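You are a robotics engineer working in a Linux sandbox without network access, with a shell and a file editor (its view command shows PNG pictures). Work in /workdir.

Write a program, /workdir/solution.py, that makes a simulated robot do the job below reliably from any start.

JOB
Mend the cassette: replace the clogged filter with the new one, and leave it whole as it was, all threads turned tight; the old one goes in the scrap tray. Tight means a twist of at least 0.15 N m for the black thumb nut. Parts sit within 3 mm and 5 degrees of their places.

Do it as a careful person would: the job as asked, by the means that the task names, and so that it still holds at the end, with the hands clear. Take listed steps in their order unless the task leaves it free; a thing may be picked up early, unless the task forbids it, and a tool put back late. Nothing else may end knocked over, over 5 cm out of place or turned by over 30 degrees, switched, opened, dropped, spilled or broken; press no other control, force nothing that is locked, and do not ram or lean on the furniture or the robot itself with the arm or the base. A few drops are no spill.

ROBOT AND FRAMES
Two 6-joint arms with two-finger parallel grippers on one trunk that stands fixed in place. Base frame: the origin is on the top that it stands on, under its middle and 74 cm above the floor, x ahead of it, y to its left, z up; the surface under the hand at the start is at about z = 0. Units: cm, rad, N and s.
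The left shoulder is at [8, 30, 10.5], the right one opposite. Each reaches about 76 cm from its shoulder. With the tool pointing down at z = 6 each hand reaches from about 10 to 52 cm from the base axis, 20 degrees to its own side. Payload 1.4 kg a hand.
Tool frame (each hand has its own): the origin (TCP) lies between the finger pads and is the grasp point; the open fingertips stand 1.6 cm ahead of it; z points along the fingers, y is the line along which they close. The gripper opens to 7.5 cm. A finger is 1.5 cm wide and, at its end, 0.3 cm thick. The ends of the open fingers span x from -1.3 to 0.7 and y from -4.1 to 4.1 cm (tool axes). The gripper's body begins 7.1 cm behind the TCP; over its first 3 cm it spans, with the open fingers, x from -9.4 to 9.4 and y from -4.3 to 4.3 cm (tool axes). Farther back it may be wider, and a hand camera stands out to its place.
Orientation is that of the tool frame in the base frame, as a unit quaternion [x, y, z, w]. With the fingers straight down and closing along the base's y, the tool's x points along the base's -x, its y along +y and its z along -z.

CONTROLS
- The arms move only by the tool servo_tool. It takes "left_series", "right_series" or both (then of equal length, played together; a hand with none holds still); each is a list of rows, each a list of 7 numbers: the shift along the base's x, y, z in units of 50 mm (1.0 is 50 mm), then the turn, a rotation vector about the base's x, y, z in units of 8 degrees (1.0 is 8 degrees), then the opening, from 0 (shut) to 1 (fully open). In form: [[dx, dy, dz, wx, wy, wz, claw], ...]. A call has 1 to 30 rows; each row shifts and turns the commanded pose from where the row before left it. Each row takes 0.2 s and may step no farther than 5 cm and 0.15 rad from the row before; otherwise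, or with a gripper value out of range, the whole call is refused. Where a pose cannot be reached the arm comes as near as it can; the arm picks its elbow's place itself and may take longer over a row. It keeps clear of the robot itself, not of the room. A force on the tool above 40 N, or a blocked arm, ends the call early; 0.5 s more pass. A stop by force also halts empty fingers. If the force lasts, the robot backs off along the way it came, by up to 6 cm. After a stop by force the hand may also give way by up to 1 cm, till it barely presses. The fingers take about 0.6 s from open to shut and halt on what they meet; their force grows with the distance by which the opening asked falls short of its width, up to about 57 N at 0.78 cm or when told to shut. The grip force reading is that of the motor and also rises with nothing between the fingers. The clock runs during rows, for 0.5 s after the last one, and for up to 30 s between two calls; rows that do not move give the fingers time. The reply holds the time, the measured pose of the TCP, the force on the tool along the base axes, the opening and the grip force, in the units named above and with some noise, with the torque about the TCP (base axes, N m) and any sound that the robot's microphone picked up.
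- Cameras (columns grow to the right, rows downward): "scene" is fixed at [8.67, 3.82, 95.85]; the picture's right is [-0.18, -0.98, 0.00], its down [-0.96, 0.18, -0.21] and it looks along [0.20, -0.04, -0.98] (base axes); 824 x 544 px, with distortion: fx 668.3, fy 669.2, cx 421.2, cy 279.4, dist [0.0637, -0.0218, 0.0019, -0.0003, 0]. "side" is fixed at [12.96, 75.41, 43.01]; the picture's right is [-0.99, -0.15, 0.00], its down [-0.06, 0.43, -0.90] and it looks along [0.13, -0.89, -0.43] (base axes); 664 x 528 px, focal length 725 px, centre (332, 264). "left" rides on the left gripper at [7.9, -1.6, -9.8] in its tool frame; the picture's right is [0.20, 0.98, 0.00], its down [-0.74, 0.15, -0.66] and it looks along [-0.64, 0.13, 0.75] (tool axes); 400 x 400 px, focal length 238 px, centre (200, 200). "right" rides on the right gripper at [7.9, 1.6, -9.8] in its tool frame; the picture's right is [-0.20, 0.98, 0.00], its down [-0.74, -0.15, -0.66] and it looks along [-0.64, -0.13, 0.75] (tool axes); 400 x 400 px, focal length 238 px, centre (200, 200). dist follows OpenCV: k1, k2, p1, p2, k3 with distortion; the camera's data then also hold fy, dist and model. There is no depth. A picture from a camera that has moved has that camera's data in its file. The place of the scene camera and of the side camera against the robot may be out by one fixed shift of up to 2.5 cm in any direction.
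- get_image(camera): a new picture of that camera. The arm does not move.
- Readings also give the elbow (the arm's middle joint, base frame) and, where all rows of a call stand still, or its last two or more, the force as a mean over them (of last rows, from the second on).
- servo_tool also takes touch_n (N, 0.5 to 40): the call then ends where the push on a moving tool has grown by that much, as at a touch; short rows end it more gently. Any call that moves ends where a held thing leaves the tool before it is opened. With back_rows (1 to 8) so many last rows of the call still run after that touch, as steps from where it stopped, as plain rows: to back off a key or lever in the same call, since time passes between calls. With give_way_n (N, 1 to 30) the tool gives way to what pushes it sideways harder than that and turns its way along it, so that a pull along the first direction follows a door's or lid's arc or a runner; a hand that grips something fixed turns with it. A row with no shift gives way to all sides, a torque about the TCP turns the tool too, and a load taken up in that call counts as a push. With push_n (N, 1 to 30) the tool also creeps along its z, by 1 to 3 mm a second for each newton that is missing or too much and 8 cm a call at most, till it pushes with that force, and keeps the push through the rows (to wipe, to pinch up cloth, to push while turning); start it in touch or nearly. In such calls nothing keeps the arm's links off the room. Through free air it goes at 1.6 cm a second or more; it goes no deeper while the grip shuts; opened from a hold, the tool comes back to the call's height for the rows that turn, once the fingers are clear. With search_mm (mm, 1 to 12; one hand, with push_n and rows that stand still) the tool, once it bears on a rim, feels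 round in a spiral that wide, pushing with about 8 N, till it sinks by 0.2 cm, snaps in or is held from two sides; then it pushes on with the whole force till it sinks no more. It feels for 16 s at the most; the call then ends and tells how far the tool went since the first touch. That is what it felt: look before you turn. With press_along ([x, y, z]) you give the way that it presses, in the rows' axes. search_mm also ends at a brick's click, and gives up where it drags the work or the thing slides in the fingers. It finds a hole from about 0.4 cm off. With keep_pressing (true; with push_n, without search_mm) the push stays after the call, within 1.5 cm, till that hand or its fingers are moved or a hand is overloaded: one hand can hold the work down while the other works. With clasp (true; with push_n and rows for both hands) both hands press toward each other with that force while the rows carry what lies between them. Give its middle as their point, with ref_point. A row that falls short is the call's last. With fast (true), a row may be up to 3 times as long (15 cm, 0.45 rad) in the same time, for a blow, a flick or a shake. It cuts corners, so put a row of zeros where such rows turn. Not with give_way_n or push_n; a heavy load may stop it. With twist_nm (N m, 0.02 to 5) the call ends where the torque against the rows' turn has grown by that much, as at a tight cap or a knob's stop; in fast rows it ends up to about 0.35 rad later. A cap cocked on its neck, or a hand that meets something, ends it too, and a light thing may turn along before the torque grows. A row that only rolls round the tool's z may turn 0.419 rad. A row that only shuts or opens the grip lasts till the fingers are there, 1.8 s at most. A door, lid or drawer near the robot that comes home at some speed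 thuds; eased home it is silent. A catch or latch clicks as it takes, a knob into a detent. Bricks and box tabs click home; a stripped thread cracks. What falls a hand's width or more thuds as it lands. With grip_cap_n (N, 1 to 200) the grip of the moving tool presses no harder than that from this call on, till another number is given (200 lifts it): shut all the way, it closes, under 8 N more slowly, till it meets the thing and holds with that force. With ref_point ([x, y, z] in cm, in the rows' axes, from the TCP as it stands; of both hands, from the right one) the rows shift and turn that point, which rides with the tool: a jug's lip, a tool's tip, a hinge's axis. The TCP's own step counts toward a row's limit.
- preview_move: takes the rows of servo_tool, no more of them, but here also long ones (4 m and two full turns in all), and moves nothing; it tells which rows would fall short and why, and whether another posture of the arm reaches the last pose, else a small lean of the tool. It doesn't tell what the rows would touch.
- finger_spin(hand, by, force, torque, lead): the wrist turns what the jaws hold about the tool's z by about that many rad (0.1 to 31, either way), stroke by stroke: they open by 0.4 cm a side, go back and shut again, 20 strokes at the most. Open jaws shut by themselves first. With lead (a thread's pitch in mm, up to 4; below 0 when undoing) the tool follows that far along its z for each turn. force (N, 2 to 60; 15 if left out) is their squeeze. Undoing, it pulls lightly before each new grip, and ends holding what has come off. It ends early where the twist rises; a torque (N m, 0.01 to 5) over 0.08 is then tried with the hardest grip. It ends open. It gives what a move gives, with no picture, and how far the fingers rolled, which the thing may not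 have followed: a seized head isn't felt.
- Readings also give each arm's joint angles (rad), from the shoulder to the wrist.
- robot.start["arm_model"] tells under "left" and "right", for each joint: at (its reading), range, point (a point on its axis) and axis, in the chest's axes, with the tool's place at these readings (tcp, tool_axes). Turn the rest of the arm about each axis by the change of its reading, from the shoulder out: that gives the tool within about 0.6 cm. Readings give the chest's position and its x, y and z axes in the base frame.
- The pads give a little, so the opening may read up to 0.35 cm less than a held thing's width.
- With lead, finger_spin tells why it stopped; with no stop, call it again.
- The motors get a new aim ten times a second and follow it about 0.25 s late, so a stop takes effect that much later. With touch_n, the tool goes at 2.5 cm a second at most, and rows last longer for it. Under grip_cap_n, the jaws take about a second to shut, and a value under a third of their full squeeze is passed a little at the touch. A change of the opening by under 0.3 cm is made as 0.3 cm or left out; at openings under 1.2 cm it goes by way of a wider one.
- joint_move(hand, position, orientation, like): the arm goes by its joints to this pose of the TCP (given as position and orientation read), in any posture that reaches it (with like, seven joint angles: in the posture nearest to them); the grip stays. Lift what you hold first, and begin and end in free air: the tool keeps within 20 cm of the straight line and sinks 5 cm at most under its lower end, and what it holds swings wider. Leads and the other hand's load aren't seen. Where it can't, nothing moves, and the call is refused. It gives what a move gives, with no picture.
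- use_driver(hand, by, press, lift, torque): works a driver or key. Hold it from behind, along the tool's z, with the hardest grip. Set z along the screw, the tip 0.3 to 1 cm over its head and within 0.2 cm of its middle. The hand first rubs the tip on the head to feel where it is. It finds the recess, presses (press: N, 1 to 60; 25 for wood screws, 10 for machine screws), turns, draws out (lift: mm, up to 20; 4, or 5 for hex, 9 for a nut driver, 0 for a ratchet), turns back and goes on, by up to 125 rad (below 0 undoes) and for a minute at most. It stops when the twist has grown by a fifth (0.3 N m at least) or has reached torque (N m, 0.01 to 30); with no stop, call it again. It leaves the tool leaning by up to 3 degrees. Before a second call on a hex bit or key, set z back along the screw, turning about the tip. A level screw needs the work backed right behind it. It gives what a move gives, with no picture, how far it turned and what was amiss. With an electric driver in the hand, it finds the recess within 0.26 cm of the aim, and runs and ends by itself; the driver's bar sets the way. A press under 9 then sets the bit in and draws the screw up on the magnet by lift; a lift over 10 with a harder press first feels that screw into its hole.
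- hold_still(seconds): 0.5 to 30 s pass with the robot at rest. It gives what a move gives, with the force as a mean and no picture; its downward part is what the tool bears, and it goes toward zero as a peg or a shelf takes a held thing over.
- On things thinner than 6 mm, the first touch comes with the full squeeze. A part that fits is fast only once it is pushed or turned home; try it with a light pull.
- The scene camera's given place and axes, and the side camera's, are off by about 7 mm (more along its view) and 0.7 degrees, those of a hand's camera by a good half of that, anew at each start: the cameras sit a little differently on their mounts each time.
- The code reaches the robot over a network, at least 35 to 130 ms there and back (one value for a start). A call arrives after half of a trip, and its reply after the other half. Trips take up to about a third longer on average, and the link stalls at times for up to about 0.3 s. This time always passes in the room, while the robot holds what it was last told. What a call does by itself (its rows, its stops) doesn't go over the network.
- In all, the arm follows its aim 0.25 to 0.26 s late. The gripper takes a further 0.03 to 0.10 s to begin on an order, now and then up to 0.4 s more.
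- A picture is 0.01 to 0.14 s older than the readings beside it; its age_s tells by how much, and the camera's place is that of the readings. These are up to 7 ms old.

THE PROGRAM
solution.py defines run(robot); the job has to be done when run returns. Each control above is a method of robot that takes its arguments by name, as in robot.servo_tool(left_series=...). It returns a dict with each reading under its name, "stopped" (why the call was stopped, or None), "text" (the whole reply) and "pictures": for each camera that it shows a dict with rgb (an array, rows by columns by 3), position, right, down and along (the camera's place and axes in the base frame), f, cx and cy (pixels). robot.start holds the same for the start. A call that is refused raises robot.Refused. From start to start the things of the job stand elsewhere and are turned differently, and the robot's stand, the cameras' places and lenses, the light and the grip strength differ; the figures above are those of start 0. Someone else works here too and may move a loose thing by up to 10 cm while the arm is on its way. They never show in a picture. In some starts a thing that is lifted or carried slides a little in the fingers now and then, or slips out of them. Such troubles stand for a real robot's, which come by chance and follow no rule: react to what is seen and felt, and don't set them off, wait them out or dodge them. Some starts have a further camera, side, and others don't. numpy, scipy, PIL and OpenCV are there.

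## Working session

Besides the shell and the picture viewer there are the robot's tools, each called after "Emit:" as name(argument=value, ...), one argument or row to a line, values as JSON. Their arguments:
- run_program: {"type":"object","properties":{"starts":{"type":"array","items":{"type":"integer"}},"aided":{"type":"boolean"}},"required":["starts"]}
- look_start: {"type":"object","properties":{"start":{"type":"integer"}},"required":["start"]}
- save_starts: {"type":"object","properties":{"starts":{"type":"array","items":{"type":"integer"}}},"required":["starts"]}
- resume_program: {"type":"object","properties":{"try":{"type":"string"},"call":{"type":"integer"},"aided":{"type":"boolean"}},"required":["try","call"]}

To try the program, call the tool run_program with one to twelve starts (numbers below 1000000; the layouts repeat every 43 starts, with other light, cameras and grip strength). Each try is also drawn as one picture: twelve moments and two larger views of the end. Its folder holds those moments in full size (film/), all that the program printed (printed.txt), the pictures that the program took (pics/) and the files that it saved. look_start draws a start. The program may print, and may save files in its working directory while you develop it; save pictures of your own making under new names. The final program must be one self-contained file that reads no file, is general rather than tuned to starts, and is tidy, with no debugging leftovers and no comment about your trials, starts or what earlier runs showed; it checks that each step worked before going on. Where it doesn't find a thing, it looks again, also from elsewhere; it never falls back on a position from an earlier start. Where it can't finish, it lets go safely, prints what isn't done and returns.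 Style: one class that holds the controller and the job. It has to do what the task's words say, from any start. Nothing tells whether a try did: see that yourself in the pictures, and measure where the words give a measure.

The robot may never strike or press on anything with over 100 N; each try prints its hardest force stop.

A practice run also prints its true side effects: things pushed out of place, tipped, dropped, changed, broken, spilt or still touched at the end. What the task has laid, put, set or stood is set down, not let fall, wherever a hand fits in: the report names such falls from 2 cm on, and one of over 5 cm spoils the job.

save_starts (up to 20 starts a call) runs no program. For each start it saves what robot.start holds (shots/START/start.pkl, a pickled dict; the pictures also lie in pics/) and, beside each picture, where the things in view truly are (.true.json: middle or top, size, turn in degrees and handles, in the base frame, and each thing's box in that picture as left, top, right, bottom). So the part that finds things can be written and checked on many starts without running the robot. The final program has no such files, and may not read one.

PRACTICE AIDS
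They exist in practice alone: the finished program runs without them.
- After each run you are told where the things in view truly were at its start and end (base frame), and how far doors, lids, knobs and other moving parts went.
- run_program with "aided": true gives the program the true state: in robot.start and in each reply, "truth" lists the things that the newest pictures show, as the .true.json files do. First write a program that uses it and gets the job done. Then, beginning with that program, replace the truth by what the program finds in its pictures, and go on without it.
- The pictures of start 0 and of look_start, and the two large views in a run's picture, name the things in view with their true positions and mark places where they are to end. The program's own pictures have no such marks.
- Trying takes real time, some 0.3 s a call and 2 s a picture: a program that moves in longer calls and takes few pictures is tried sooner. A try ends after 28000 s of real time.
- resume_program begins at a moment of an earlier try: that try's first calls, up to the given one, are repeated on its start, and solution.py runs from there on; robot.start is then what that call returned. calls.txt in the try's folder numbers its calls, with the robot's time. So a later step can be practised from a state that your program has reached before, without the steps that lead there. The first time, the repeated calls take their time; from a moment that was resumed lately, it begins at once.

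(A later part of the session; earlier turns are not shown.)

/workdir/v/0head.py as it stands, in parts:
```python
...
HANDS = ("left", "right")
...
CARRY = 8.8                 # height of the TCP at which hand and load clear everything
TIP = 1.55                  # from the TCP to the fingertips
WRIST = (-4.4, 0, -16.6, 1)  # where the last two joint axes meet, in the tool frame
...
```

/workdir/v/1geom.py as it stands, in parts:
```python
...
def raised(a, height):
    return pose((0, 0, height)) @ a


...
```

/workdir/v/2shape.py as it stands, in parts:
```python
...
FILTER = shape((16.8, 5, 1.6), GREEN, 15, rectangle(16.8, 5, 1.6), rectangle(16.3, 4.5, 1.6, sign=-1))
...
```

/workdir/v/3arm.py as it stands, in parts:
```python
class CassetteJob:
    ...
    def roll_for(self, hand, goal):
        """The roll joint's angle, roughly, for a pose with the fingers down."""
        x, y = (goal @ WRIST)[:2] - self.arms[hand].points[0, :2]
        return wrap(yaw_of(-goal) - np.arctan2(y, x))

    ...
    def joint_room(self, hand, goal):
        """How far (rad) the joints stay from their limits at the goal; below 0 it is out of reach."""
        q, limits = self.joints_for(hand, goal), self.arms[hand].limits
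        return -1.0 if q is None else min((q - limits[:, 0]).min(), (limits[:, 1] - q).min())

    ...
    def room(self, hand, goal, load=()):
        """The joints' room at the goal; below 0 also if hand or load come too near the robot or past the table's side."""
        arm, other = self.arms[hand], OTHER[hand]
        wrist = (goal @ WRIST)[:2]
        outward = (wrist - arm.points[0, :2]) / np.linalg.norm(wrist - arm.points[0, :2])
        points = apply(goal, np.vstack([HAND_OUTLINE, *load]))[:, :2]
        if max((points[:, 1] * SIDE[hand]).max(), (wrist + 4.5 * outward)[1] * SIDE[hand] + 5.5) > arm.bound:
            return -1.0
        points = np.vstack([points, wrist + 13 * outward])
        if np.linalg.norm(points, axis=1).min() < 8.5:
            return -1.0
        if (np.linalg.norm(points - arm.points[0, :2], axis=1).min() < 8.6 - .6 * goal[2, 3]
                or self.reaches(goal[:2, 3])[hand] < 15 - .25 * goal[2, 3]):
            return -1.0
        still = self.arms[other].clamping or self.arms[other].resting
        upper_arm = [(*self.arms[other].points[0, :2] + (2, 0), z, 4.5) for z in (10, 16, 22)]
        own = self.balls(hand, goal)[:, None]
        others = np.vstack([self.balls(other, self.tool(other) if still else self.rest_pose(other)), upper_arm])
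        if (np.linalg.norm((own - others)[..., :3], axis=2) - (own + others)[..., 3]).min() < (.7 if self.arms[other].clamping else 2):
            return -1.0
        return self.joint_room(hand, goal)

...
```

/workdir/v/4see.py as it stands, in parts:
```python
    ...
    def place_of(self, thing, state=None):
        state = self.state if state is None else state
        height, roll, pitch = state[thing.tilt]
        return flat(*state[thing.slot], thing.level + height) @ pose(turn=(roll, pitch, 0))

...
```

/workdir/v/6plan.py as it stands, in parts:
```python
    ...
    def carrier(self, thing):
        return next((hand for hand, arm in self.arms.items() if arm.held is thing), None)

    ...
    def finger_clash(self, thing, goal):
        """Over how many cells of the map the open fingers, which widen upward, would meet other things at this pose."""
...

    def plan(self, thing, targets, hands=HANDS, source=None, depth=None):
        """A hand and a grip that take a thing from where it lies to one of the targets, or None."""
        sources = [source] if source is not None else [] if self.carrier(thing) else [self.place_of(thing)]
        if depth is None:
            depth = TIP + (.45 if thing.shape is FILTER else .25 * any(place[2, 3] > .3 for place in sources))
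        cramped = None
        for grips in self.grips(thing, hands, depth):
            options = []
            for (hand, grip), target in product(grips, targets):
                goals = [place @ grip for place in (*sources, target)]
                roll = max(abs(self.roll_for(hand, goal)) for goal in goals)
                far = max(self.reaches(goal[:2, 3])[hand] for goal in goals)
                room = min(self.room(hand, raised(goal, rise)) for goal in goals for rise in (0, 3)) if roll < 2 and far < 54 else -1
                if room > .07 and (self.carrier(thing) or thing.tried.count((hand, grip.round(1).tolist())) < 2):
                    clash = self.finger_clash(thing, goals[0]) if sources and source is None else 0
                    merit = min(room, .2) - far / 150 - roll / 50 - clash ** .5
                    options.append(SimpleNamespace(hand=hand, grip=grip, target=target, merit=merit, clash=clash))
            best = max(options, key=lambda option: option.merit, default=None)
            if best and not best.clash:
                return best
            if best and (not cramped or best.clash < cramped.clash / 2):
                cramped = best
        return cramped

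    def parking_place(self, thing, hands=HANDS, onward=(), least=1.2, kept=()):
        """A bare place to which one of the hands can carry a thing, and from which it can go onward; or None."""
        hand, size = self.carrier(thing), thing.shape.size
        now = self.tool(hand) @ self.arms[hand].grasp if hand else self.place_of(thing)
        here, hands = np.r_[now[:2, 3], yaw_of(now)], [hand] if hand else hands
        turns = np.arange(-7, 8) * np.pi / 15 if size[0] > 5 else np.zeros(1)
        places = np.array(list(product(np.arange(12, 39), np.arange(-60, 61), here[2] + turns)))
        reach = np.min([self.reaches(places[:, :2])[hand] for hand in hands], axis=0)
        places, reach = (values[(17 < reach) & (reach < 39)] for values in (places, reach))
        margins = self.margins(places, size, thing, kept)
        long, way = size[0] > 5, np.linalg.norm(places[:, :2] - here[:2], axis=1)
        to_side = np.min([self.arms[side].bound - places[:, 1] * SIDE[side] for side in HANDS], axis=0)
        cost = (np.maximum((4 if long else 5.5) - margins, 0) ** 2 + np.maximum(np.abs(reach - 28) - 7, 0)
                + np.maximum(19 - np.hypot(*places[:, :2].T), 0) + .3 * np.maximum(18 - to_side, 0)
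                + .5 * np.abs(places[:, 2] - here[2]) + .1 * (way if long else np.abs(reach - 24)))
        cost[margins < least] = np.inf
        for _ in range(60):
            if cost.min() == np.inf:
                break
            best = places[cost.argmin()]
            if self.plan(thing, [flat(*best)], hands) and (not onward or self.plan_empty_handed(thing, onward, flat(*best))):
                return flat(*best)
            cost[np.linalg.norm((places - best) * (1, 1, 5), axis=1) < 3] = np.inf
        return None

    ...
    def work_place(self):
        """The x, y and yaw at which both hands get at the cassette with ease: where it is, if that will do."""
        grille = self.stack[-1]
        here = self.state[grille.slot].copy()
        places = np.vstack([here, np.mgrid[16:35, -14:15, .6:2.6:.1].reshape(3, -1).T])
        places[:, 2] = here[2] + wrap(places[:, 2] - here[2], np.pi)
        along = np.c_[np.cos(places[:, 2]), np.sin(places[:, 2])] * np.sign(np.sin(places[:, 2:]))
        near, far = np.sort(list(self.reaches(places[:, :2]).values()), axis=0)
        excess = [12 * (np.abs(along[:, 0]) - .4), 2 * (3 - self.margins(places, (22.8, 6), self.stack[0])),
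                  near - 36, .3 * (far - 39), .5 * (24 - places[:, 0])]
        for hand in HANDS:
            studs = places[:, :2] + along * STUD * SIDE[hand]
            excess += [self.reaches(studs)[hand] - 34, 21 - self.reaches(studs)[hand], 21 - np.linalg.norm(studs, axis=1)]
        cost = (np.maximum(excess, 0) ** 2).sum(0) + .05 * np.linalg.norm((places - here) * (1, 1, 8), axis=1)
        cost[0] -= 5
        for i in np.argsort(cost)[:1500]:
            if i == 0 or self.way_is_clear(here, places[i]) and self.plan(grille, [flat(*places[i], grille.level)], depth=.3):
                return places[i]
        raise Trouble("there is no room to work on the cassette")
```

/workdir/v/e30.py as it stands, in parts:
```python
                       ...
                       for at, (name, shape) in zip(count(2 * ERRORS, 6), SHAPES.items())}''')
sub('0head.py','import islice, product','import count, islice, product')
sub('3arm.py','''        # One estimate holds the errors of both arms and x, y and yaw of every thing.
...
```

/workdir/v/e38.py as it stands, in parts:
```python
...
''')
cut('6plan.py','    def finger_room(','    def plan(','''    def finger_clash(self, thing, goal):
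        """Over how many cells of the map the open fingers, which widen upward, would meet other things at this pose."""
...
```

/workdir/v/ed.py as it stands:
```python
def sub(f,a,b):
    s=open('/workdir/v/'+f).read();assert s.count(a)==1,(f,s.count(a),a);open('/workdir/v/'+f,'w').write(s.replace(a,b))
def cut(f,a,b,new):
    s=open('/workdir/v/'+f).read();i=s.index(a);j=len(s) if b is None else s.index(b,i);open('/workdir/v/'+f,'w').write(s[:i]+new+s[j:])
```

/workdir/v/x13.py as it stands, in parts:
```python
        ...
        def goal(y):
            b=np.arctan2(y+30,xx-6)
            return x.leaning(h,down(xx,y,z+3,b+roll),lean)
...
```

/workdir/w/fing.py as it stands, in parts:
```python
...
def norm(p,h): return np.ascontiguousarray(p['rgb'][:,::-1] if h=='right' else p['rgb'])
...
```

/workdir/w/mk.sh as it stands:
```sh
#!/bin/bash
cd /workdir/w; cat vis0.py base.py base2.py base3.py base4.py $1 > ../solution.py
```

```bash
cd /workdir/v; sed -n 1,25p 3arm.py; cat mk.sh; cat dev.py x0.py x11.py; cat sm.sh; cat t15.py; cat ed.py
```

```text
class CassetteJob:
    def __init__(self, robot):
        self.robot = robot
        self.reading = robot.start
        self.arms = {hand: self.new_arm(hand, i) for i, hand in enumerate(HANDS)}
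        self.things = {name: SimpleNamespace(name=name, shape=shape, level=0.0, fallen=False, tried=[],
                                             slot=slice(at, at + 3), tilt=slice(at + 3, at + 6))
                       for at, (name, shape) in zip(count(2 * ERRORS, 6), SHAPES.items())}
        self.stack = [self.things[name] for name in ("frame", "clogged filter", "screen", "grille")]
        for thing in self.stack:
            thing.level = SEATS[thing.name]
        self.undone = dict.fromkeys(HANDS, 0.0)  # how far each nut has been unscrewed; None while it is off
        self.home = self.bench = None  # x, y and yaw at which the cassette belongs, and at which it is worked on
        self.loose = []  # the things known to lie about on their own
        self.lost = None  # a thing that has been dropped and not yet seen again
        self.votes = np.zeros((len(MAP_Y), len(MAP_X)))  # above 0 where the table is bare but for those
        # One estimate holds the errors of both arms and, of every thing, x, y and yaw (its slot) and
        # the height, roll and pitch by which it is off its level if it has fallen (its tilt).
        self.state = np.r_[ERROR_MEAN, ERROR_MEAN, np.zeros(6 * len(SHAPES))]
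        self.doubt = np.diag(np.r_[ERROR_SPREAD, ERROR_SPREAD, np.zeros(6 * len(SHAPES))] ** 2)
        self.take_reading(robot.start)

    # ------------------------------------------------------------ the arms
#!/bin/bash
cd /workdir/v; cat [0-9]*.py dev.py x0.py $1 > ../solution.py; python3 -m py_compile ../solution.py


import pickle, time
np.set_printoptions(precision=2,suppress=True,linewidth=200)
_out=open('dbg.txt','a')
def dbg(*a):
    _out.write(' '.join(('%.2f'%v if isinstance(v,(float,np.floating)) else str(v)) for v in a)+'\n');_out.flush()
print=lambda *a: dbg('PRINT',*a)
D6=np.array([1,1,1,57.3,57.3,57.3])
def xyt(T): return np.r_[T[:3,3],np.degrees(yaw_of(T))]
class Spy:
    def __init__(s,r): s.r=r;s.start=r.start;s.log=[];s.Refused=r.Refused;s.truth={};s.note(r.start);s.n=0
    def note(s,o):
        for t in o.get('truth',[]):
            if 'centre' in t and 'nut' not in t['name']: s.truth[t['name']]=t
        nuts=[t for t in o.get('truth',[]) if 'nut' in t['name']]
        if nuts: s.truth['nuts']=nuts
    def __getattr__(s,n):
        def f(**k):
            o=getattr(s.r,n)(**k);s.log.append((n,'',k,o));s.note(o);s.n+=1
            odd={a:b for a,b in o.items() if n=='servo_tool' and (a=='stopped' and b or 'sound' in a or 'heard' in a or 'reach' in a or 'leant' in a)}
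            if odd: dbg('   !!',s.n,o['time_s'],odd)
            return o
        return f
def fmt(a):
    if isinstance(a,SimpleNamespace): return getattr(a,'name',None) or (a.hand+' '+str(xyt(a.grip)) if hasattr(a,'grip') else 'view')
    if isinstance(a,np.ndarray): return str(xyt(a) if a.shape==(4,4) else a)
    if isinstance(a,(float,np.floating)): return '%.2f'%a
    return str(a) if isinstance(a,(str,int,bool,np.bool_)) or a is None else '..'
class Dev(CassetteJob):
    def __init__(s,robot):
        s.views=[];s.spy=Spy(robot);s.depth=0
        if RESUME is None: CassetteJob.__init__(s,s.spy)
        else:
            import glob
            d=pickle.load(open(glob.glob(f'/workdir/runs/{RESUME[0]}/marks.pkl')[0],'rb'))[RESUME[1]]
            s.__dict__.update(d['job']);s.robot=s.spy;s.spy.n=d['n'];s.depth=0
            for n,t in s.things.items(): t.shape=SHAPES[n]
        s.marks={}
    def mark(s,name):
        d={k:v for k,v in s.__dict__.items() if k not in('robot','spy','views','marks')}
        for t in s.things.values(): t.shape=None
        s.marks[name]=dict(job=pickle.loads(pickle.dumps(d)),n=s.spy.n);dbg('MARK',name,'call',s.spy.n,'t',s.reading['time_s'],'cpu',time.process_time(),time.strftime('%H:%M:%S'))
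        for n,t in s.things.items(): t.shape=SHAPES[n]
    def photograph(s,h):
        g=s.arms[h].grasp if s.arms[h].held else None
        v=CassetteJob.photograph(s,h)
        if g is not None: dbg(' '*s.depth+'  grasp',len(s.views),difference(inverse(g)@s.arms[h].grasp,np.eye(4))*D6)
        s.views.append(dict(n=s.spy.n,hand=h,picture=v.picture,hidden=v.hidden,gap=s.reading[h+'_finger_gap'],eye=s.eye(h),tool=s.tool(h),q=v.q,slack=v.slack,state=s.state.copy(),truth=dict(s.spy.truth),grasp=s.arms[h].grasp,held=s.arms[h].held and s.arms[h].held.name,levels={n:t.level for n,t in s.things.items()}))
        return v
    def learn(s,fit,guess,slope,spread):
        dbg(' '*s.depth+'  learn',len(s.views)-1,'shown',fit.shown.mean(),'share',fit.share,'u %.0f'%fit.surprise,difference(inverse(guess)@fit.pose,np.eye(4))*D6)
        CassetteJob.learn(s,fit,guess,slope,spread)
    def twist(s,h):
        if s.undone[h]<6: s.show(h,fmt(s.undone[h]))
        return CassetteJob.twist(s,h)
    def show(s,h,tag=''):
        o=s.reading;T=s.tool(h)
        dbg(' '*s.depth,tag,'t',o['time_s'],T[:3,3],'tilt',np.degrees(T[:2,2]),'head %.1f'%np.degrees(yaw_of(-T)),'F',np.array(o[h+'_contact_force']),'T',np.array(o[h+'_wrist_torque']),'gap',o[h+'_finger_gap'],o[h+'_finger_force'])
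    def tr(s,*names):
        T=s.spy.truth
        dbg('    truth',[(t['name'][:5],*t['centre'],t['yaw'],t['tilt']) for n in names for k in T if n in k for t in (T[k] if k=='nuts' else [T[k]])])
    def save(s):
        pickle.dump(s.marks,open('marks.pkl','wb'));pickle.dump(s.views,open('views.pkl','wb'))
        pickle.dump([(n,k,{a:b for a,b in o.items() if a not in('pictures','text','truth')}) for n,_,k,o in s.spy.log],open('calls.pkl','wb'))
def traced(name,enter):
    def f(s,*a,**k):
        head=' '*s.depth+name+' '+' '.join(map(fmt,a))
        if enter: dbg(head,'@',s.spy.n,s.reading['time_s'])
        s.depth+=1
        try: r=getattr(CassetteJob,name)(s,*a,**k)
        finally: s.depth-=1
        if not enter: dbg(head,'->',fmt(r) if not isinstance(r,list) else np.array(r))
        return r
    setattr(Dev,name,f)
for n in 'search find locate take grasp set_down park guide_home build_in discard shift_cassette clamp unscrew screw_on stir feel_nut start_nut tighten'.split(): traced(n,True)
for n in 'came_along in_tray recognise settle descend sunk parking_place work_place stroke_range'.split(): traced(n,False)
def run(robot):
    x=Dev(robot)
    try: exp(x)
    except Exception:
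        import traceback;dbg(traceback.format_exc())
    finally: x.save()
RESUME=None
def exp(x):
    for name,step,*a in x.steps():
        x.persist(step,*a);x.tr('frame','screen','grille','nut','filter');x.mark(name);x.save()
    x.stand_back()
    dbg('ALL DONE')
#!/bin/bash
for d in $(ls -d /workdir/runs/$1_start* | sort -t t -k3 -n); do echo "== $(basename $d) last: $(grep MARK $d/dbg.txt | tail -1 | cut -c6-70)"; grep -E "PRINT|Error|Trouble:|ALL DONE" $d/dbg.txt | sed 's/PRINT Trying again: //; s/the commanded pose.*//' | cut -c1-${2:-130} | uniq -c | head -${3:-9}; done
from t12 import *
import lay
def setup(s):
    x=job(s);T=truth(s);x.votes[:]=0
    x.votes[np.ix_((MAP_Y>(-47 if s!=23 else -75)),(MAP_X<44))]=1;x.arms['right'].bound=47
    if s==19: T['scrap tray']=dict(centre=[23.6,-22.6,1],yaw=-157)
    if s==26: T['scrap tray']=views('029_start26')[-1]['truth']['scrap tray']
    x.arms['left'].bound=56
    if s==23: x.arms['right'].bound=72;T['scrap tray']=dict(centre=[34.5,-57.5,1],yaw=60,size=[10,21.5,2.8])
    X,Y=np.meshgrid(MAP_X,MAP_Y);x.votes[np.hypot(X,Y)<6.5]=0
    for y in(30,-30): x.votes[(abs(X-6)<4)&(abs(Y-y)<10)]=0
    for n,t in T.items():
        if n=='nuts' or n in('carbon pad','dust screen','grille','clogged filter','cassette frame','new filter','scrap tray'): continue
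        x.votes[x.footprints([apply(flat(*t['centre'][:2],np.radians(t['yaw'])),corners(t['size']))])>0]=0
    for n,tn in(('grille','grille'),('new filter','new filter'),('tray','scrap tray')):
        if tn not in T: print('missing',s,tn);continue
        t=T[tn];x.suppose(x.things[n],flat(*t['centre'][:2],np.radians(t['yaw']+(90 if n=='tray' else 0))),.1,.01)
        if n!='grille': x.loose.append(x.things[n])
    return x
def draw(x,im,box,col,th=-1):
    P=cv2.convexHull(np.rint(np.c_[box[:,0]/CELL,(box[:,1]+85)/CELL]).astype('i'))
    cv2.fillConvexPoly(im,P,col) if th<0 else cv2.polylines(im,[P],True,col,th)
def gr(r): return 'NONE' if r is None else '%s%.0f/%.0f'%(r.hand[0]+'%.0f:'%np.hypot(*((r.target@r.grip)[:2,3]-(6,30*SIDE[r.hand]))),abs(r.grip[0,3]),100*np.arccos(min(1,-r.grip[2,2])))
def one(s):
    t0=time.time();x=setup(s);th=x.things;g=th['grille'];im=np.dstack([(x.votes>0)*90]*3).astype('u1');o=[]
    for b,c in zip(x.boxes(),[(0,255,0),(0,120,255)][:len(x.loose)]+[(150,150,150)]): draw(x,im,b,c)
    try:
        h0=x.state[g.slot].copy();w=x.work_place();d=np.linalg.norm(w[:2]-h0[:2])
        o.append('mv %.0f to %s'%(d,(w*[1,1,57.3]).round())+(' '+gr(x.plan(g,[flat(*w,3.5)],depth=.3)) if d else ''))
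        x.state[g.slot]=w;draw(x,im,x.boxes()[-1],(255,255,255));r=[]
        for h in HANDS:
            k=OTHER[h];x.arms[k].q=x.joints_for(k,x.at_stud(k,x.across(k,.5)));x.arms[k].clamping=True
            a=x.across(h);rolls=np.arange(-2.1,2.11,.1);ok=np.array([x.room(h,x.at_stud(h,q))>.05 for q in rolls]+[False]);i=np.abs(rolls-a).argmin();lo=hi=i
            while ok[lo-1]: lo-=1
            while ok[hi+1]: hi+=1
            r.append('%.1f'%(rolls[hi]-rolls[lo]));x.arms[k].clamping=False
        o.append('str '+'/'.join(r))
        for h in HANDS:
            n=th[h+' nut'];n.level=4.3;x.suppose(n,flat(*x.stud(h),0),.1,.1);p=x.parking_place(n,[h],kept=x.room_for_layers());x.lay(n,p);draw(x,im,x.boxes()[-2],(0,0,255))
        P={}
        for n in('grille','screen'):
            t=th[n];x.state[x.stack[-2].slot]=w;p=x.parking_place(t,least=2.4 if n=='screen' else 1.2)
            if p is None and n=='grille': raise Trouble('NO ROOM')
            if p is None: p=raised(x.place_of(g),.8);o.append('STACK')
            o.append('%s %.1f %s'%(n[0],x.margins([[*p[:2,3],yaw_of(p)]],t.shape.size)[0],gr(x.plan(t,[p]))));x.stack.pop();x.lay(t,p);draw(x,im,x.boxes()[-2],(255,200,0))
        for n,tg in(('clogged filter',[raised(x.place_of(th['tray']),.4)@flat(0,0,a) for a in(0,np.pi)]),('new filter',[flat(*w,1.1)@flat(0,0,a) for a in(0,np.pi)])):
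            t=th[n];p=x.plan(t,tg);o.append(n[:3]+' '+(gr(p) if p else 'via %s'%fmt(x.parking_place(t,onward=tg))))
            if n[0]=='c': x.state[x.stack[0].slot]=w;x.stack.pop()
        for n in('screen','grille'): o.append(n[0]+' '+gr(x.plan(th[n],[flat(*w,SEATS[n])])))
    except Trouble as e: o.append(str(e))
    return '%d %.0fs '%(s,time.time()-t0)+' | '.join(o),im.transpose(1,0,2)[::-1,::-1][15:,70:300 if s==23 else 270].copy()
def fmt(p): return None if p is None else xyt(p)[[0,1,3]].round()
if __name__=='__main__':
    from multiprocessing import Pool
    R=Pool(2).map(one,range(43) if len(sys.argv)<2 else list(map(int,sys.argv[1:])))
    print('\n'.join(r[0] for r in R));mont([r[1] for r in R],'m0.png',7,1,list(range(43)))
def sub(f,a,b):
    s=open('/workdir/v/'+f).read();assert s.count(a)==1,(f,s.count(a),a);open('/workdir/v/'+f,'w').write(s.replace(a,b))
def cut(f,a,b,new):
    s=open('/workdir/v/'+f).read();i=s.index(a);j=len(s) if b is None else s.index(b,i);open('/workdir/v/'+f,'w').write(s[:i]+new+s[j:])
```

```bash
cd /workdir/v; cat t44.py; cat t42.py; ls /tmp/seq_*.pkl | wc -l; cat x14.py; nproc
```

```text
from seq import *
from multiprocessing import Pool
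def one(s):
    g=s['g0'];out=[];a=X.arms[s['hand']];a.grasp=g;big=0
    for v in s['views'][:10]:
        view,cam=prep(s,v);a.q=v['q'];a.slack=v['slack'];b=a.grasp
        X.measure_grasp(view);d=difference(a.grasp,g)*D6;big=max(big,abs(d[0]),abs(d[2])*.7)
        out.append('%5.2f'%d[0]+('(z%.1f p%.0f)'%(d[2],d[4]) if abs(d[2])>.2 or abs(d[4])>2 else '')+('?' if a.grasp is b else ''))
    return big,' '.join([s['run'][1:3],s['run'][9:],s['name'][:3]]+out)
for k in sys.argv[2:]:
    with Pool(2) as p: R=p.map(one,seqs(k))
    print(k,len(R),np.percentile([r[0] for r in R],[50,80,95]))
    for big,l in R:
        if big>float(sys.argv[1]): print(l)
from lib import *
import re
S=[]
for d in sorted(glob.glob('/workdir/runs/03[236]_start*')):
    run=os.path.basename(d);V=views(run);ch={}
    for l in open(d+'/dbg.txt'):
        m=re.match(r'\s+grasp (\d+) (?:True |False )?\[(.*)\]',l)
        if m: ch[int(m.group(1))]=np.array(m.group(2).split(),float)/D6
    M=pickle.load(open(d+'/marks.pkl','rb'))
    if not M: continue
    arms=list(M.values())[0]['job']['arms']
    cur={}
    for i,v in enumerate(V):
        h=v['hand']
        if not v['held']: cur.pop(h,None);continue
        if h not in cur or cur[h]['name']!=v['held']:
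            c=ch.get(i,np.zeros(6))
            cur[h]=dict(run=run,name=v['held'],hand=h,g0=v['grasp']@inverse(pose(c[:3],c[3:])),views=[],camera=arms[h].camera);S.append(cur[h])
        v=dict(v,i=i);t=v['truth'];v['truth']=[x for k in t if v['held'].split()[-1] in k and ('filter' not in k or k==v['held']) for x in (t[k] if k=='nuts' else [t[k]])];cur[h]['views'].append(v)
for k in ('filter','nut','screen','grille'):
    s=[x for x in S if k in x['name']];print(k,len(s),sum(len(x['views']) for x in s));pickle.dump(s,open(f'/tmp/seq_{k}.pkl','wb'))
4
RESUME=None
import os
_rng=np.random.default_rng(int(os.getcwd().split('start')[-1].split('_')[0])+1000*int(os.getcwd().split('/')[-1][:3]))
_names=['left nut','right nut','grille','screen','clogged filter','new filter','grille','screen']
DROPS={n:float(_rng.uniform(0,22 if 'filter' in n else 50)) for n in _rng.choice(_names,3,replace=False)}
def _move(s,h,goal,step=2.5):
    arm=s.arms[h];n=arm.held and arm.held.name
    if n in DROPS:
        path=s.line(h,goal,step);T=.2*len(path)+.6
        if DROPS[n]<T:
            k=int(DROPS.pop(n)/T*len(path))
            if k>0: s.follow(h,path[:k])
            dbg('PRINT DROP',n,xyt(s.tool(h)@arm.grasp));s.set_gap(h,7.5);s.tr(n.split()[-1] if 'nut' in n else n);s.set_gap(h,0)
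        DROPS[n]-=T*2
    CassetteJob.move(s,h,goal,step)
Dev.move=_move
def exp(x):
    dbg(DROPS)
    for name,step,*a in x.steps():
        x.persist(step,*a);x.tr('frame','screen','grille','nut','filter');x.mark(name);x.save()
    x.stand_back()
    dbg('ALL DONE')
2
```

```bash
cd /workdir/v; ./mk.sh x11.py; time python3 t15.py > /tmp/t15_before.txt; cat /tmp/t15_before.txt | cut -c1-170
```

```text
0 2s mv 0 to [  27.    0. -112.] | str 4.2/4.2 | g 3.3 r37:0/0 | s 3.9 r21:0/0 | clo r29:0/0 | new l37:0/0 | s r37:0/0 | g r37:0/0
1 2s mv 10 to [  27.    1. -111.] l36:0/10 | str 4.2/4.2 | g 3.2 r36:0/0 | s 2.8 r19:0/0 | clo r27:0/0 | new l36:0/0 | s r37:0/0 | g r37:0/0
2 2s mv 0 to [ 23.  -5. -82.] | str 4.2/4.2 | g 3.8 r35:0/0 | s 3.8 l25:0/0 | clo r21:0/0 | new l39:0/0 | s l39:0/0 | g r30:0/0
3 2s mv 2 to [  26.   -3. -111.] r34:0/0 | str 4.2/4.2 | g 3.4 r35:0/0 | s 2.9 l17:2/0 | clo r20:0/0 | new l39:0/0 | s l40:2/0 | g r34:0/0
4 2s mv 7 to [  28.    2. -111.] l36:0/0 | str 4.2/4.2 | g 4.2 l24:0/0 | s 2.8 r27:0/0 | clo r19:0/0 | new l36:0/10 | s r39:0/0 | g l36:0/0
5 1s mv 5 to [ 24.  -1. -71.] l36:0/0 | str 4.2/4.2 | g 4.0 r21:0/0 | s 4.0 r27:0/0 | clo l41:0/0 | new l36:0/0 | s r34:0/0 | g r34:0/0
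6 2s mv 10 to [ 29.   2. -88.] l36:0/0 | str 4.2/4.2 | g 3.7 l32:0/0 | s 2.6 l35:0/0 | clo r22:0/0 | new l36:0/0 | s l36:0/0 | g l36:0/0
7 3s mv 8 to [ 34.  -3. -88.] r39:0/10 | str 4.2/4.2 | g 4.0 r46:2/10 | s 3.1 r21:0/0 | clo r30:0/0 | new r39:0/0 | s r39:0/0 | g r39:0/10
8 2s mv 16 to [  25.   10. -106.] l28:0/0 | str 4.2/4.2 | g 3.3 l35:0/0 | s 3.0 l20:0/0 | clo r27:0/10 | new l28:0/0 | s l28:0/0 | g l28:0/0
9 1s mv 0 to [  24.   -1. -111.] r34:0/0 | str 4.2/4.2 | g 3.3 r36:0/0 | s 2.6 r36:0/0 | clo r18:0/0 | new l36:0/0 | s r34:0/0 | g r34:0/0
10 1s mv 5 to [ 28.   2. -94.] r39:0/0 | str 4.2/4.2 | g 3.9 l23:0/0 | s 3.9 r22:0/0 | clo r27:0/0 | new l36:0/0 | s r39:0/0 | g l36:0/0
11 1s mv 0 to [ 24.  -1. -77.] | str 4.2/4.2 | g 3.0 r24:0/0 | s 3.1 r37:0/0 | clo r22:0/0 | new l36:0/0 | s r34:0/0 | g r34:0/0
12 2s mv 8 to [ 24.   2. -71.] l33:0/0 | str 4.2/4.2 | g 3.9 l35:0/0 | s 3.8 l22:0/0 | clo r21:0/0 | new l33:0/10 | s l33:0/0 | g l33:0/0
13 1s mv 8 to [ 28.   2. -83.] l36:0/0 | str 4.2/4.2 | g 3.5 l33:0/0 | s 3.5 r21:0/0 | clo r32:0/0 | new l36:0/0 | s r39:0/0 | g l36:0/0
14 1s mv 2 to [  27.    1. -111.] r37:0/0 | str 4.2/4.2 | g 4.1 l23:0/0 | s 3.7 l22:0/10 | clo r28:0/0 | new l36:0/0 | s l36:0/10 | g l36:0/0
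15 1s mv 9 to [ 26.  -4. -71.] r33:0/10 | str 4.2/4.2 | g 3.9 r24:0/0 | s 3.3 l35:0/0 | clo r23:0/0 | new l39:0/0 | s l39:0/0 | g r33:0/0
16 1s mv 9 to [ 24.   4. -94.] l32:0/0 | str 4.2/4.2 | g 3.2 l21:0/0 | s 3.0 l23:0/0 | clo r20:0/0 | new l32:0/0 | s l32:0/0 | g l32:0/0
17 1s mv 2 to [  21.   -4. -106.] r30:0/0 | str 2.7/4.2 | g 4.0 r21:0/0 | s 3.0 l21:0/0 | clo r35:0/0 | new l37:0/0 | s l37:0/0 | g r30:0/0
18 2s mv 0 to [ 28.  -1. -69.] | str 4.2/4.2 | g 3.7 l32:0/0 | s 3.1 l32:0/0 | clo r24:0/0 | new r34:5/25 | s l38:0/0 | g l38:0/0
19 6s mv 19 to [  30.    3. -111.] r41:0/0 | str 4.2/4.2 | g 2.8 r34:0/0 | STACK | s -0.2 r34:0/0 | clo r19:0/0 | new l36:0/0 | s r41:0/0 | g r41:0/0
20 2s mv 5 to [  24.   -5. -106.] r31:0/0 | str 4.2/4.2 | g 4.0 r35:0/0 | s 3.1 l21:0/0 | clo r23:0/0 | new l39:0/0 | s l39:0/0 | g r31:0/0
21 2s mv 6 to [ 24.   9. -88.] l28:0/0 | str 4.2/4.2 | g 3.7 l34:0/0 | s 4.5 r22:0/10 | clo r30:0/0 | new l28:0/0 | s r43:0/10 | g l28:0/0
22 2s mv 5 to [ 28.  -2. -71.] r36:0/0 | str 4.2/4.2 | g 3.9 r27:0/0 | s 3.6 l21:0/0 | clo r20:0/0 | new l39:0/0 | s l39:0/0 | g r36:0/0
23 1s mv 18 to [ 27. -10. -71.] r29:0/0 | str 4.2/4.2 | g 3.8 r21:0/0 | s 4.1 r23:0/0 | clo r40:0/0 | new r29:0/0 | s r29:0/0 | g r29:0/0
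24 2s mv 6 to [  33.    5. -111.] l37:0/0 | str 4.2/4.2 | g 4.0 l22:0/0 | s 4.1 r22:0/10 | clo r30:0/10 | new l37:0/0 | s r44:0/10 | g l37:0/0
25 1s mv 4 to [ 27.  -3. -71.] r34:0/0 | str 4.2/4.2 | g 3.9 r25:0/0 | s 4.0 l34:0/0 | clo r34:0/0 | new l39:0/0 | s l39:0/0 | g r34:0/0
26 2s mv 16 to [ 28.  -7. -88.] l43:0/10 | str 4.2/4.2 | g 3.6 l35:0/10 | s 3.8 r27:6/10 | clo r30:0/0 | new l43:0/0 | s r28:6/10 | g l43:0/10
27 3s mv 12 to [  28.   -2. -106.] r36:0/0 | str 4.2/4.2 | g 3.4 r27:0/0 | STACK | s -0.2 r27:0/0 | clo r25:0/0 | new l39:0/0 | s r36:0/0 | g l39:0/0
28 1s mv 5 to [ 24.   0. -71.] l35:0/0 | str 4.2/4.2 | g 3.3 l35:0/0 | s 3.0 l23:0/0 | clo r21:0/0 | new l35:0/0 | s l35:0/0 | g l35:0/0
29 2s mv 10 to [  28.    2. -111.] l36:0/0 | str 4.2/4.2 | g 3.9 l26:0/0 | s 3.6 r23:0/0 | clo r25:0/0 | new l36:0/0 | s r39:0/0 | g l36:0/0
30 2s mv 5 to [ 24.  -9. -94.] r28:0/0 | str 4.2/4.2 | g 4.1 l24:0/10 | s 2.8 r25:0/0 | clo r30:0/0 | new r28:0/0 | s r28:0/0 | g l43:0/10
31 1s mv 2 to [ 25.   4. -65.] l32:0/0 | str 4.2/4.2 | g 4.2 r25:4/10 | s 3.6 r35:0/0 | clo r25:0/0 | new l32:0/0 | s r39:0/0 | g r37:4/10
32 2s mv 1 to [  24.   -4. -111.] r32:0/0 | str 4.2/4.2 | g 4.4 l21:0/0 | s 3.0 r38:0/0 | clo r29:0/0 | new l38:0/0 | s r32:0/0 | g l38:0/0
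33 4s mv 0 to [ 29.  -2. -97.] | str 4.2/4.2 | g 4.0 r33:0/0 | STACK | s -0.2 r33:0/0 | clo r24:0/0 | new l39:0/0 | s r37:0/0 | g l39:0/0
34 1s mv 10 to [  28.    2. -111.] l36:0/0 | str 4.2/4.2 | g 4.0 l23:0/0 | s 3.3 r23:0/0 | clo r22:0/0 | new l36:0/0 | s r39:0/0 | g l36:0/0
35 2s mv 2 to [  27.   -1. -111.] r36:0/0 | str 4.2/4.2 | g 3.0 r35:0/0 | s 3.4 r27:0/0 | clo r20:0/0 | new l37:0/0 | s r36:0/0 | g r36:0/0
36 1s mv 10 to [  28.   -2. -106.] r36:0/0 | str 4.2/4.2 | g 3.9 r36:0/0 | s 2.7 l22:0/0 | clo r21:0/0 | new l39:0/0 | s l39:0/0 | g r36:0/0
37 7s mv 0 to [  28.   -5. -108.] | str 4.2/4.2 | g 3.8 r32:0/0 | STACK | s -0.2 r32:0/0 | clo r31:0/0 | new l41:0/0 | s r34:0/0 | g r34:0/0
38 2s mv 6 to [ 23.   5. -94.] l30:0/0 | str 4.2/4.2 | g 3.7 l24:0/0 | s 3.9 r20:2/0 | clo r35:0/0 | new l30:0/0 | s r41:2/0 | g l30:0/0
39 2s mv 9 to [  28.   -2. -106.] r36:0/0 | str 4.2/4.2 | g 3.3 r31:0/0 | s 3.8 r21:0/0 | clo r35:0/0 | new l39:0/0 | s r36:0/0 | g r36:0/0
40 1s mv 6 to [ 28.  -2. -71.] r36:0/0 | str 4.2/4.2 | g 3.9 r26:0/0 | s 4.0 l22:0/0 | clo r26:0/0 | new l39:0/0 | s l39:0/0 | g r36:0/0
41 1s mv 12 to [  28.   -2. -106.] r36:0/0 | str 4.2/4.2 | g 4.0 l25:0/0 | s 3.4 r22:0/0 | clo r24:0/0 | new r36:0/0 | s r36:0/0 | g l39:0/0
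42 1s mv 4 to [ 24.  -5. -71.] r31:0/0 | str 4.2/4.2 | g 2.5 l35:0/0 | s 2.5 l37:0/0 | clo r23:0/0 | new l39:0/0 | s l39:0/0 | g l39:0/0
real	0m45.238s
user	1m4.720s
sys	0m3.085s
```

```bash
cd /workdir/v; cat > e42.py <<'EOF'
from ed import *
cut('6plan.py','    def plan(self, thing','    def parking_place','''    def plan(self, thing, targets, hands=HANDS, source=None, depth=None):
        """A hand and a grip that take a thing from where it lies to one of the targets, or None."""
        held = self.carrier(thing)
        sources = [source] if source is not None else [] if held else [self.place_of(thing)]
        if depth is None:
            depth = TIP + (.45 if thing.shape is FILTER else .25 * any(place[2, 3] > .3 for place in sources))
        awkward = None
        for grips in self.grips(thing, hands, depth):
            options = []
            for (hand, grip), target in product(grips, targets):
                goals = [place @ grip for place in (*sources, target)]
                roll = max(abs(self.roll_for(hand, goal)) for goal in goals)
                reaches = [self.reaches(goal[:2, 3])[hand] for goal in goals]
                if roll > 2 or max(reaches) > 54 or not held and thing.tried.count((hand, grip.round(1).tolist())) > 1:
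                    continue
                room = min(self.room(hand, raised(goal, rise)) for goal in goals for rise in (0, 3))
                if room > .07:
                    flaw = 3 * max(reaches[-1] - STEADY_REACH, 0)
                    flaw += self.finger_clash(thing, goals[0]) if sources and source is None else 0
                    merit = min(room, .2) - max(reaches) / 150 - roll / 50 - flaw ** .5
                    options.append(SimpleNamespace(hand=hand, grip=grip, target=target, merit=merit, flaw=flaw))
            best = max(options, key=lambda option: option.merit, default=None)
            if best and not best.flaw:
                return best
            if best and (not awkward or best.flaw < awkward.flaw / 2):
                awkward = best
        return awkward

''')
sub('0head.py','TIP = 1.55 ','STEADY_REACH = 42.5         # up to this distance from its base an arm can place things finely\nTIP = 1.55 ')
sub('6plan.py','near - 36, .3 * (far - 39), .5 * (24 - places[:, 0])]','near - 36, .3 * (far - 39), 1.5 * (far - 41), .5 * (24 - places[:, 0])]')
sub('3arm.py','''        if (np.linalg.norm((own - others)[..., :3], axis=2) - (own + others)[..., 3]).min() < (.7 if self.arms[other].clamping else 2):
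            return -1.0
        return self.joint_room(hand, goal)''','''        gap = (np.linalg.norm((own - others)[..., :3], axis=2) - (own + others)[..., 3]).min()
        return self.joint_room(hand, goal) if gap > (1.5 if self.arms[other].clamping else 2) else -1.0''')
EOF
python3 e42.py; ./mk.sh x11.py; python3 t15.py > /tmp/t15_after.txt; diff <(cut -d' ' -f1,3- /tmp/t15_before.txt) <(cut -d' ' -f1,3- /tmp/t15_after.txt) | grep '^[<>]' | sort -k2 -n -s | cut -c1-170
```

```text
< 2 mv 0 to [ 23.  -5. -82.] | str 4.2/4.2 | g 3.8 r35:0/0 | s 3.8 l25:0/0 | clo r21:0/0 | new l39:0/0 | s l39:0/0 | g r30:0/0
> 2 mv 0 to [ 23.  -5. -82.] | str 4.2/2.6 | g 3.8 r35:0/0 | s 3.8 l25:0/0 | clo r21:0/0 | new l39:0/0 | s l39:0/0 | g r30:0/0
< 5 mv 5 to [ 24.  -1. -71.] l36:0/0 | str 4.2/4.2 | g 4.0 r21:0/0 | s 4.0 r27:0/0 | clo l41:0/0 | new l36:0/0 | s r34:0/0 | g r34:0/0
> 5 mv 5 to [ 24.  -1. -71.] l36:0/0 | str 4.2/2.9 | g 4.0 r21:0/0 | s 4.0 r27:0/0 | clo l41:0/0 | new l36:0/0 | s r34:0/0 | g r34:0/0
< 7 mv 8 to [ 34.  -3. -88.] r39:0/10 | str 4.2/4.2 | g 4.0 r46:2/10 | s 3.1 r21:0/0 | clo r30:0/0 | new r39:0/0 | s r39:0/0 | g r39:0/10
> 7 mv 8 to [ 34.   1. -88.] r42:0/10 | str 4.2/4.2 | g 3.4 l21:0/0 | s 3.0 r21:0/0 | clo r30:0/0 | new l40:0/0 | s l40:0/0 | g l40:0/0
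< 8 mv 16 to [  25.   10. -106.] l28:0/0 | str 4.2/4.2 | g 3.3 l35:0/0 | s 3.0 l20:0/0 | clo r27:0/10 | new l28:0/0 | s l28:0/0 | g l28:0/0
> 8 mv 19 to [  22.   10. -100.] l26:0/0 | str 3.0/4.2 | g 4.5 l34:0/0 | s 3.1 l27:4/10 | clo r27:0/0 | new l26:0/0 | s l23:4/10 | g l26:0/0
< 9 mv 0 to [  24.   -1. -111.] r34:0/0 | str 4.2/4.2 | g 3.3 r36:0/0 | s 2.6 r36:0/0 | clo r18:0/0 | new l36:0/0 | s r34:0/0 | g r34:0/0
> 9 mv 0 to [  24.   -1. -111.] r34:0/0 | str 2.9/4.2 | g 3.3 r36:0/0 | s 2.6 r36:0/0 | clo r18:0/0 | new l36:0/0 | s r34:0/0 | g r34:0/0
< 11 mv 0 to [ 24.  -1. -77.] | str 4.2/4.2 | g 3.0 r24:0/0 | s 3.1 r37:0/0 | clo r22:0/0 | new l36:0/0 | s r34:0/0 | g r34:0/0
> 11 mv 0 to [ 24.  -1. -77.] | str 4.2/2.7 | g 3.0 r24:0/0 | s 3.1 r37:0/0 | clo r22:0/0 | new l36:0/0 | s r34:0/0 | g r34:0/0
< 12 mv 8 to [ 24.   2. -71.] l33:0/0 | str 4.2/4.2 | g 3.9 l35:0/0 | s 3.8 l22:0/0 | clo r21:0/0 | new l33:0/10 | s l33:0/0 | g l33:0/0
> 12 mv 8 to [ 24.   2. -71.] l33:0/0 | str 4.2/2.7 | g 3.9 l35:0/0 | s 3.8 l22:0/0 | clo r21:0/0 | new l33:0/10 | s l33:0/0 | g l33:0/0
< 16 mv 9 to [ 24.   4. -94.] l32:0/0 | str 4.2/4.2 | g 3.2 l21:0/0 | s 3.0 l23:0/0 | clo r20:0/0 | new l32:0/0 | s l32:0/0 | g l32:0/0
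> 16 mv 9 to [ 24.   4. -94.] l32:0/0 | str 2.6/4.2 | g 3.2 l21:0/0 | s 3.0 l23:0/0 | clo r20:0/0 | new l32:0/0 | s l32:0/0 | g l32:0/0
< 17 mv 2 to [  21.   -4. -106.] r30:0/0 | str 2.7/4.2 | g 4.0 r21:0/0 | s 3.0 l21:0/0 | clo r35:0/0 | new l37:0/0 | s l37:0/0 | g r30:0/0
> 17 mv 2 to [  21.   -4. -106.] r30:0/0 | str 2.3/4.2 | g 4.0 r21:0/0 | s 3.0 l21:0/0 | clo r35:0/0 | new l37:0/0 | s l37:0/0 | g r30:0/0
< 21 mv 6 to [ 24.   9. -88.] l28:0/0 | str 4.2/4.2 | g 3.7 l34:0/0 | s 4.5 r22:0/10 | clo r30:0/0 | new l28:0/0 | s r43:0/10 | g l28:0/0
> 21 mv 6 to [ 22.   9. -94.] l26:0/0 | str 2.7/4.2 | g 4.0 l33:0/0 | s 4.4 r21:0/0 | clo r30:0/0 | new l26:0/0 | s r42:0/0 | g l26:0/0
< 23 mv 18 to [ 27. -10. -71.] r29:0/0 | str 4.2/4.2 | g 3.8 r21:0/0 | s 4.1 r23:0/0 | clo r40:0/0 | new r29:0/0 | s r29:0/0 | g r29:0/0
> 23 mv 20 to [ 26.  -8. -88.] r30:0/0 | str 4.2/4.2 | g 3.5 r35:0/0 | s 4.5 r27:6/10 | clo r40:0/0 | new r30:0/0 | s r26:6/10 | g r30:0/0
< 24 mv 6 to [  33.    5. -111.] l37:0/0 | str 4.2/4.2 | g 4.0 l22:0/0 | s 4.1 r22:0/10 | clo r30:0/10 | new l37:0/0 | s r44:0/10 | g l37:0/0
> 24 mv 8 to [  31.    4. -123.] l36:0/0 | str 4.2/4.2 | g 3.9 l22:0/0 | s 4.1 r22:0/10 | clo r30:0/0 | new l36:0/0 | s r42:0/0 | g l36:0/0
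< 26 mv 16 to [ 28.  -7. -88.] l43:0/10 | str 4.2/4.2 | g 3.6 l35:0/10 | s 3.8 r27:6/10 | clo r30:0/0 | new l43:0/0 | s r28:6/10 | g l43:0/10
> 26 mv 17 to [ 27.  -6. -88.] l42:0/10 | str 4.2/4.2 | g 3.4 r35:0/0 | s 3.6 l35:0/0 | clo r30:0/0 | new l42:0/0 | s l42:0/0 | g r32:0/0
< 28 mv 5 to [ 24.   0. -71.] l35:0/0 | str 4.2/4.2 | g 3.3 l35:0/0 | s 3.0 l23:0/0 | clo r21:0/0 | new l35:0/0 | s l35:0/0 | g l35:0/0
> 28 mv 5 to [ 24.   0. -71.] l35:0/0 | str 4.2/2.9 | g 3.3 l35:0/0 | s 3.0 l23:0/0 | clo r21:0/0 | new l35:0/0 | s l35:0/0 | g l35:0/0
< 30 mv 5 to [ 24.  -9. -94.] r28:0/0 | str 4.2/4.2 | g 4.1 l24:0/10 | s 2.8 r25:0/0 | clo r30:0/0 | new r28:0/0 | s r28:0/0 | g l43:0/10
> 30 mv 4 to [  24.   -8. -106.] r28:0/0 | str 4.2/4.2 | g 4.1 l24:0/0 | s 2.6 r36:0/0 | clo r30:0/0 | new l42:0/0 | s r28:0/0 | g l42:0/0
< 32 mv 1 to [  24.   -4. -111.] r32:0/0 | str 4.2/4.2 | g 4.4 l21:0/0 | s 3.0 r38:0/0 | clo r29:0/0 | new l38:0/0 | s r32:0/0 | g l38:0/0
> 32 mv 1 to [  24.   -4. -111.] r32:0/0 | str 2.8/4.2 | g 4.4 l21:0/0 | s 3.0 r38:0/0 | clo r29:0/0 | new l38:0/0 | s r32:0/0 | g l38:0/0
< 38 mv 6 to [ 23.   5. -94.] l30:0/0 | str 4.2/4.2 | g 3.7 l24:0/0 | s 3.9 r20:2/0 | clo r35:0/0 | new l30:0/0 | s r41:2/0 | g l30:0/0
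> 38 mv 6 to [ 23.   5. -94.] l30:0/0 | str 2.5/4.2 | g 3.7 l24:0/0 | s 3.9 r20:2/0 | clo r35:0/0 | new l30:0/0 | s r41:2/0 | g l30:0/0
< 42 mv 4 to [ 24.  -5. -71.] r31:0/0 | str 4.2/4.2 | g 2.5 l35:0/0 | s 2.5 l37:0/0 | clo r23:0/0 | new l39:0/0 | s l39:0/0 | g l39:0/0
> 42 mv 4 to [ 24.  -5. -71.] r31:0/0 | str 4.2/3.1 | g 2.5 l35:0/0 | s 2.5 l37:0/0 | clo r23:0/0 | new l39:0/0 | s l39:0/0 | g l39:0/0
```

```bash
cd /workdir/v; sed -i 's/1.5 \* (far - 41)/far - 41/' 6plan.py; sed -i 's/gap > (1.5 if/gap > (1 if/' 3arm.py; ./mk.sh x11.py; python3 t15.py > /tmp/t15_after.txt; diff <(cut -d' ' -f1,3- /tmp/t15_before.txt) <(cut -d' ' -f1,3- /tmp/t15_after.txt) | grep '^[>]' | sort -k2 -n -s | cut -c1-170; grep -H '!!' ../runs/037_start21/dbg.txt | grep -v "torque grew" | cut -c1-250 | head
```

```text
> 2 mv 0 to [ 23.  -5. -82.] | str 4.2/2.8 | g 3.8 r35:0/0 | s 3.8 l25:0/0 | clo r21:0/0 | new l39:0/0 | s l39:0/0 | g r30:0/0
> 7 mv 8 to [ 34.   2. -94.] r41:2/10 | str 4.2/4.2 | g 3.8 l21:0/0 | s 3.5 r20:0/0 | clo r30:0/0 | new l40:0/0 | s l40:0/0 | g l40:0/0
> 8 mv 17 to [  24.   10. -106.] l27:0/0 | str 4.2/4.2 | g 3.5 l35:0/0 | s 3.2 l22:0/0 | clo r27:0/10 | new l27:0/0 | s l27:0/0 | g l27:0/0
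> 17 mv 2 to [  21.   -4. -106.] r30:0/0 | str 2.5/4.2 | g 4.0 r21:0/0 | s 3.0 l21:0/0 | clo r35:0/0 | new l37:0/0 | s l37:0/0 | g r30:0/0
> 21 mv 6 to [ 23.   9. -94.] l27:0/0 | str 4.2/4.2 | g 3.9 l34:0/0 | s 4.4 r21:0/10 | clo r30:0/0 | new l27:0/0 | s r40:2/0 | g l27:0/0
> 23 mv 19 to [ 26.  -9. -77.] r29:0/0 | str 4.2/4.2 | g 4.2 r21:0/10 | s 2.7 r35:0/0 | clo r40:0/0 | new r29:0/0 | s r29:0/0 | g r29:0/10
> 24 mv 8 to [  32.    4. -117.] l37:0/0 | str 4.2/4.2 | g 4.0 l23:0/0 | s 3.9 r22:0/10 | clo r30:0/0 | new l37:0/0 | s r41:2/0 | g l37:0/0
> 26 mv 16 to [ 28.  -7. -88.] l41:2/0 | str 4.2/4.2 | g 3.6 l35:0/10 | s 3.8 r27:6/10 | clo r30:0/0 | new l42:2/0 | s r28:6/10 | g l41:2/0
> 30 mv 4 to [  24.   -8. -106.] r28:0/0 | str 4.2/4.2 | g 4.1 l24:0/0 | s 2.6 r36:0/0 | clo r30:0/0 | new l42:0/0 | s r28:0/0 | g l42:0/0
../runs/037_start21/dbg.txt:   !! 527 1001.30 {'left hand out of reach, approached as far as the arm can': 'row 3 (row 3: the arm would meet the other arm; short by 0.1 cm and 0.279 rad)'}
../runs/037_start21/dbg.txt:   !! 531 1007.30 {'left hand out of reach, approached as far as the arm can': 'row 3 (row 3: the arm would meet the other arm; short by 0.1 cm and 0.332 rad)'}
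../runs/037_start21/dbg.txt:   !! 535 1013.30 {'left hand out of reach, approached as far as the arm can': 'row 4 (row 4: the arm would meet the other arm; short by 0.1 cm and 0.384 rad)'}
../runs/037_start21/dbg.txt:   !! 539 1019.30 {'left hand out of reach, approached as far as the arm can': 'row 4 (row 4: the arm would meet the other arm; short by 0.1 cm and 0.367 rad)'}
../runs/037_start21/dbg.txt:   !! 543 1025.10 {'left hand out of reach, approached as far as the arm can': 'row 3 (row 3: the arm would meet the other arm; short by 0.1 cm and 0.349 rad)'}
../runs/037_start21/dbg.txt:   !! 547 1031.20 {'left hand out of reach, approached as far as the arm can': 'row 4 (row 4: the arm would meet the other arm; short by 0.1 cm and 0.367 rad)'}
../runs/037_start21/dbg.txt:   !! 551 1037.00 {'left hand out of reach, approached as far as the arm can': 'row 3 (row 3: the arm would meet the other arm; short by 0.2 cm and 0.367 rad)'}
../runs/037_start21/dbg.txt:   !! 555 1043.00 {'left hand out of reach, approached as far as the arm can': 'row 4 (row 4: the arm would meet the other arm; short by 0.1 cm and 0.367 rad)'}
../runs/037_start21/dbg.txt:   !! 559 1049.00 {'left hand out of reach, approached as far as the arm can': 'row 3 (row 3: the arm would meet the other arm; short by 0.1 cm and 0.367 rad)'}
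../runs/037_start21/dbg.txt:   !! 563 1054.70 {'left hand out of reach, approached as far as the arm can': 'row 3 (row 3: the arm would meet the other arm; short by 0.1 cm and 0.349 rad)'}
```

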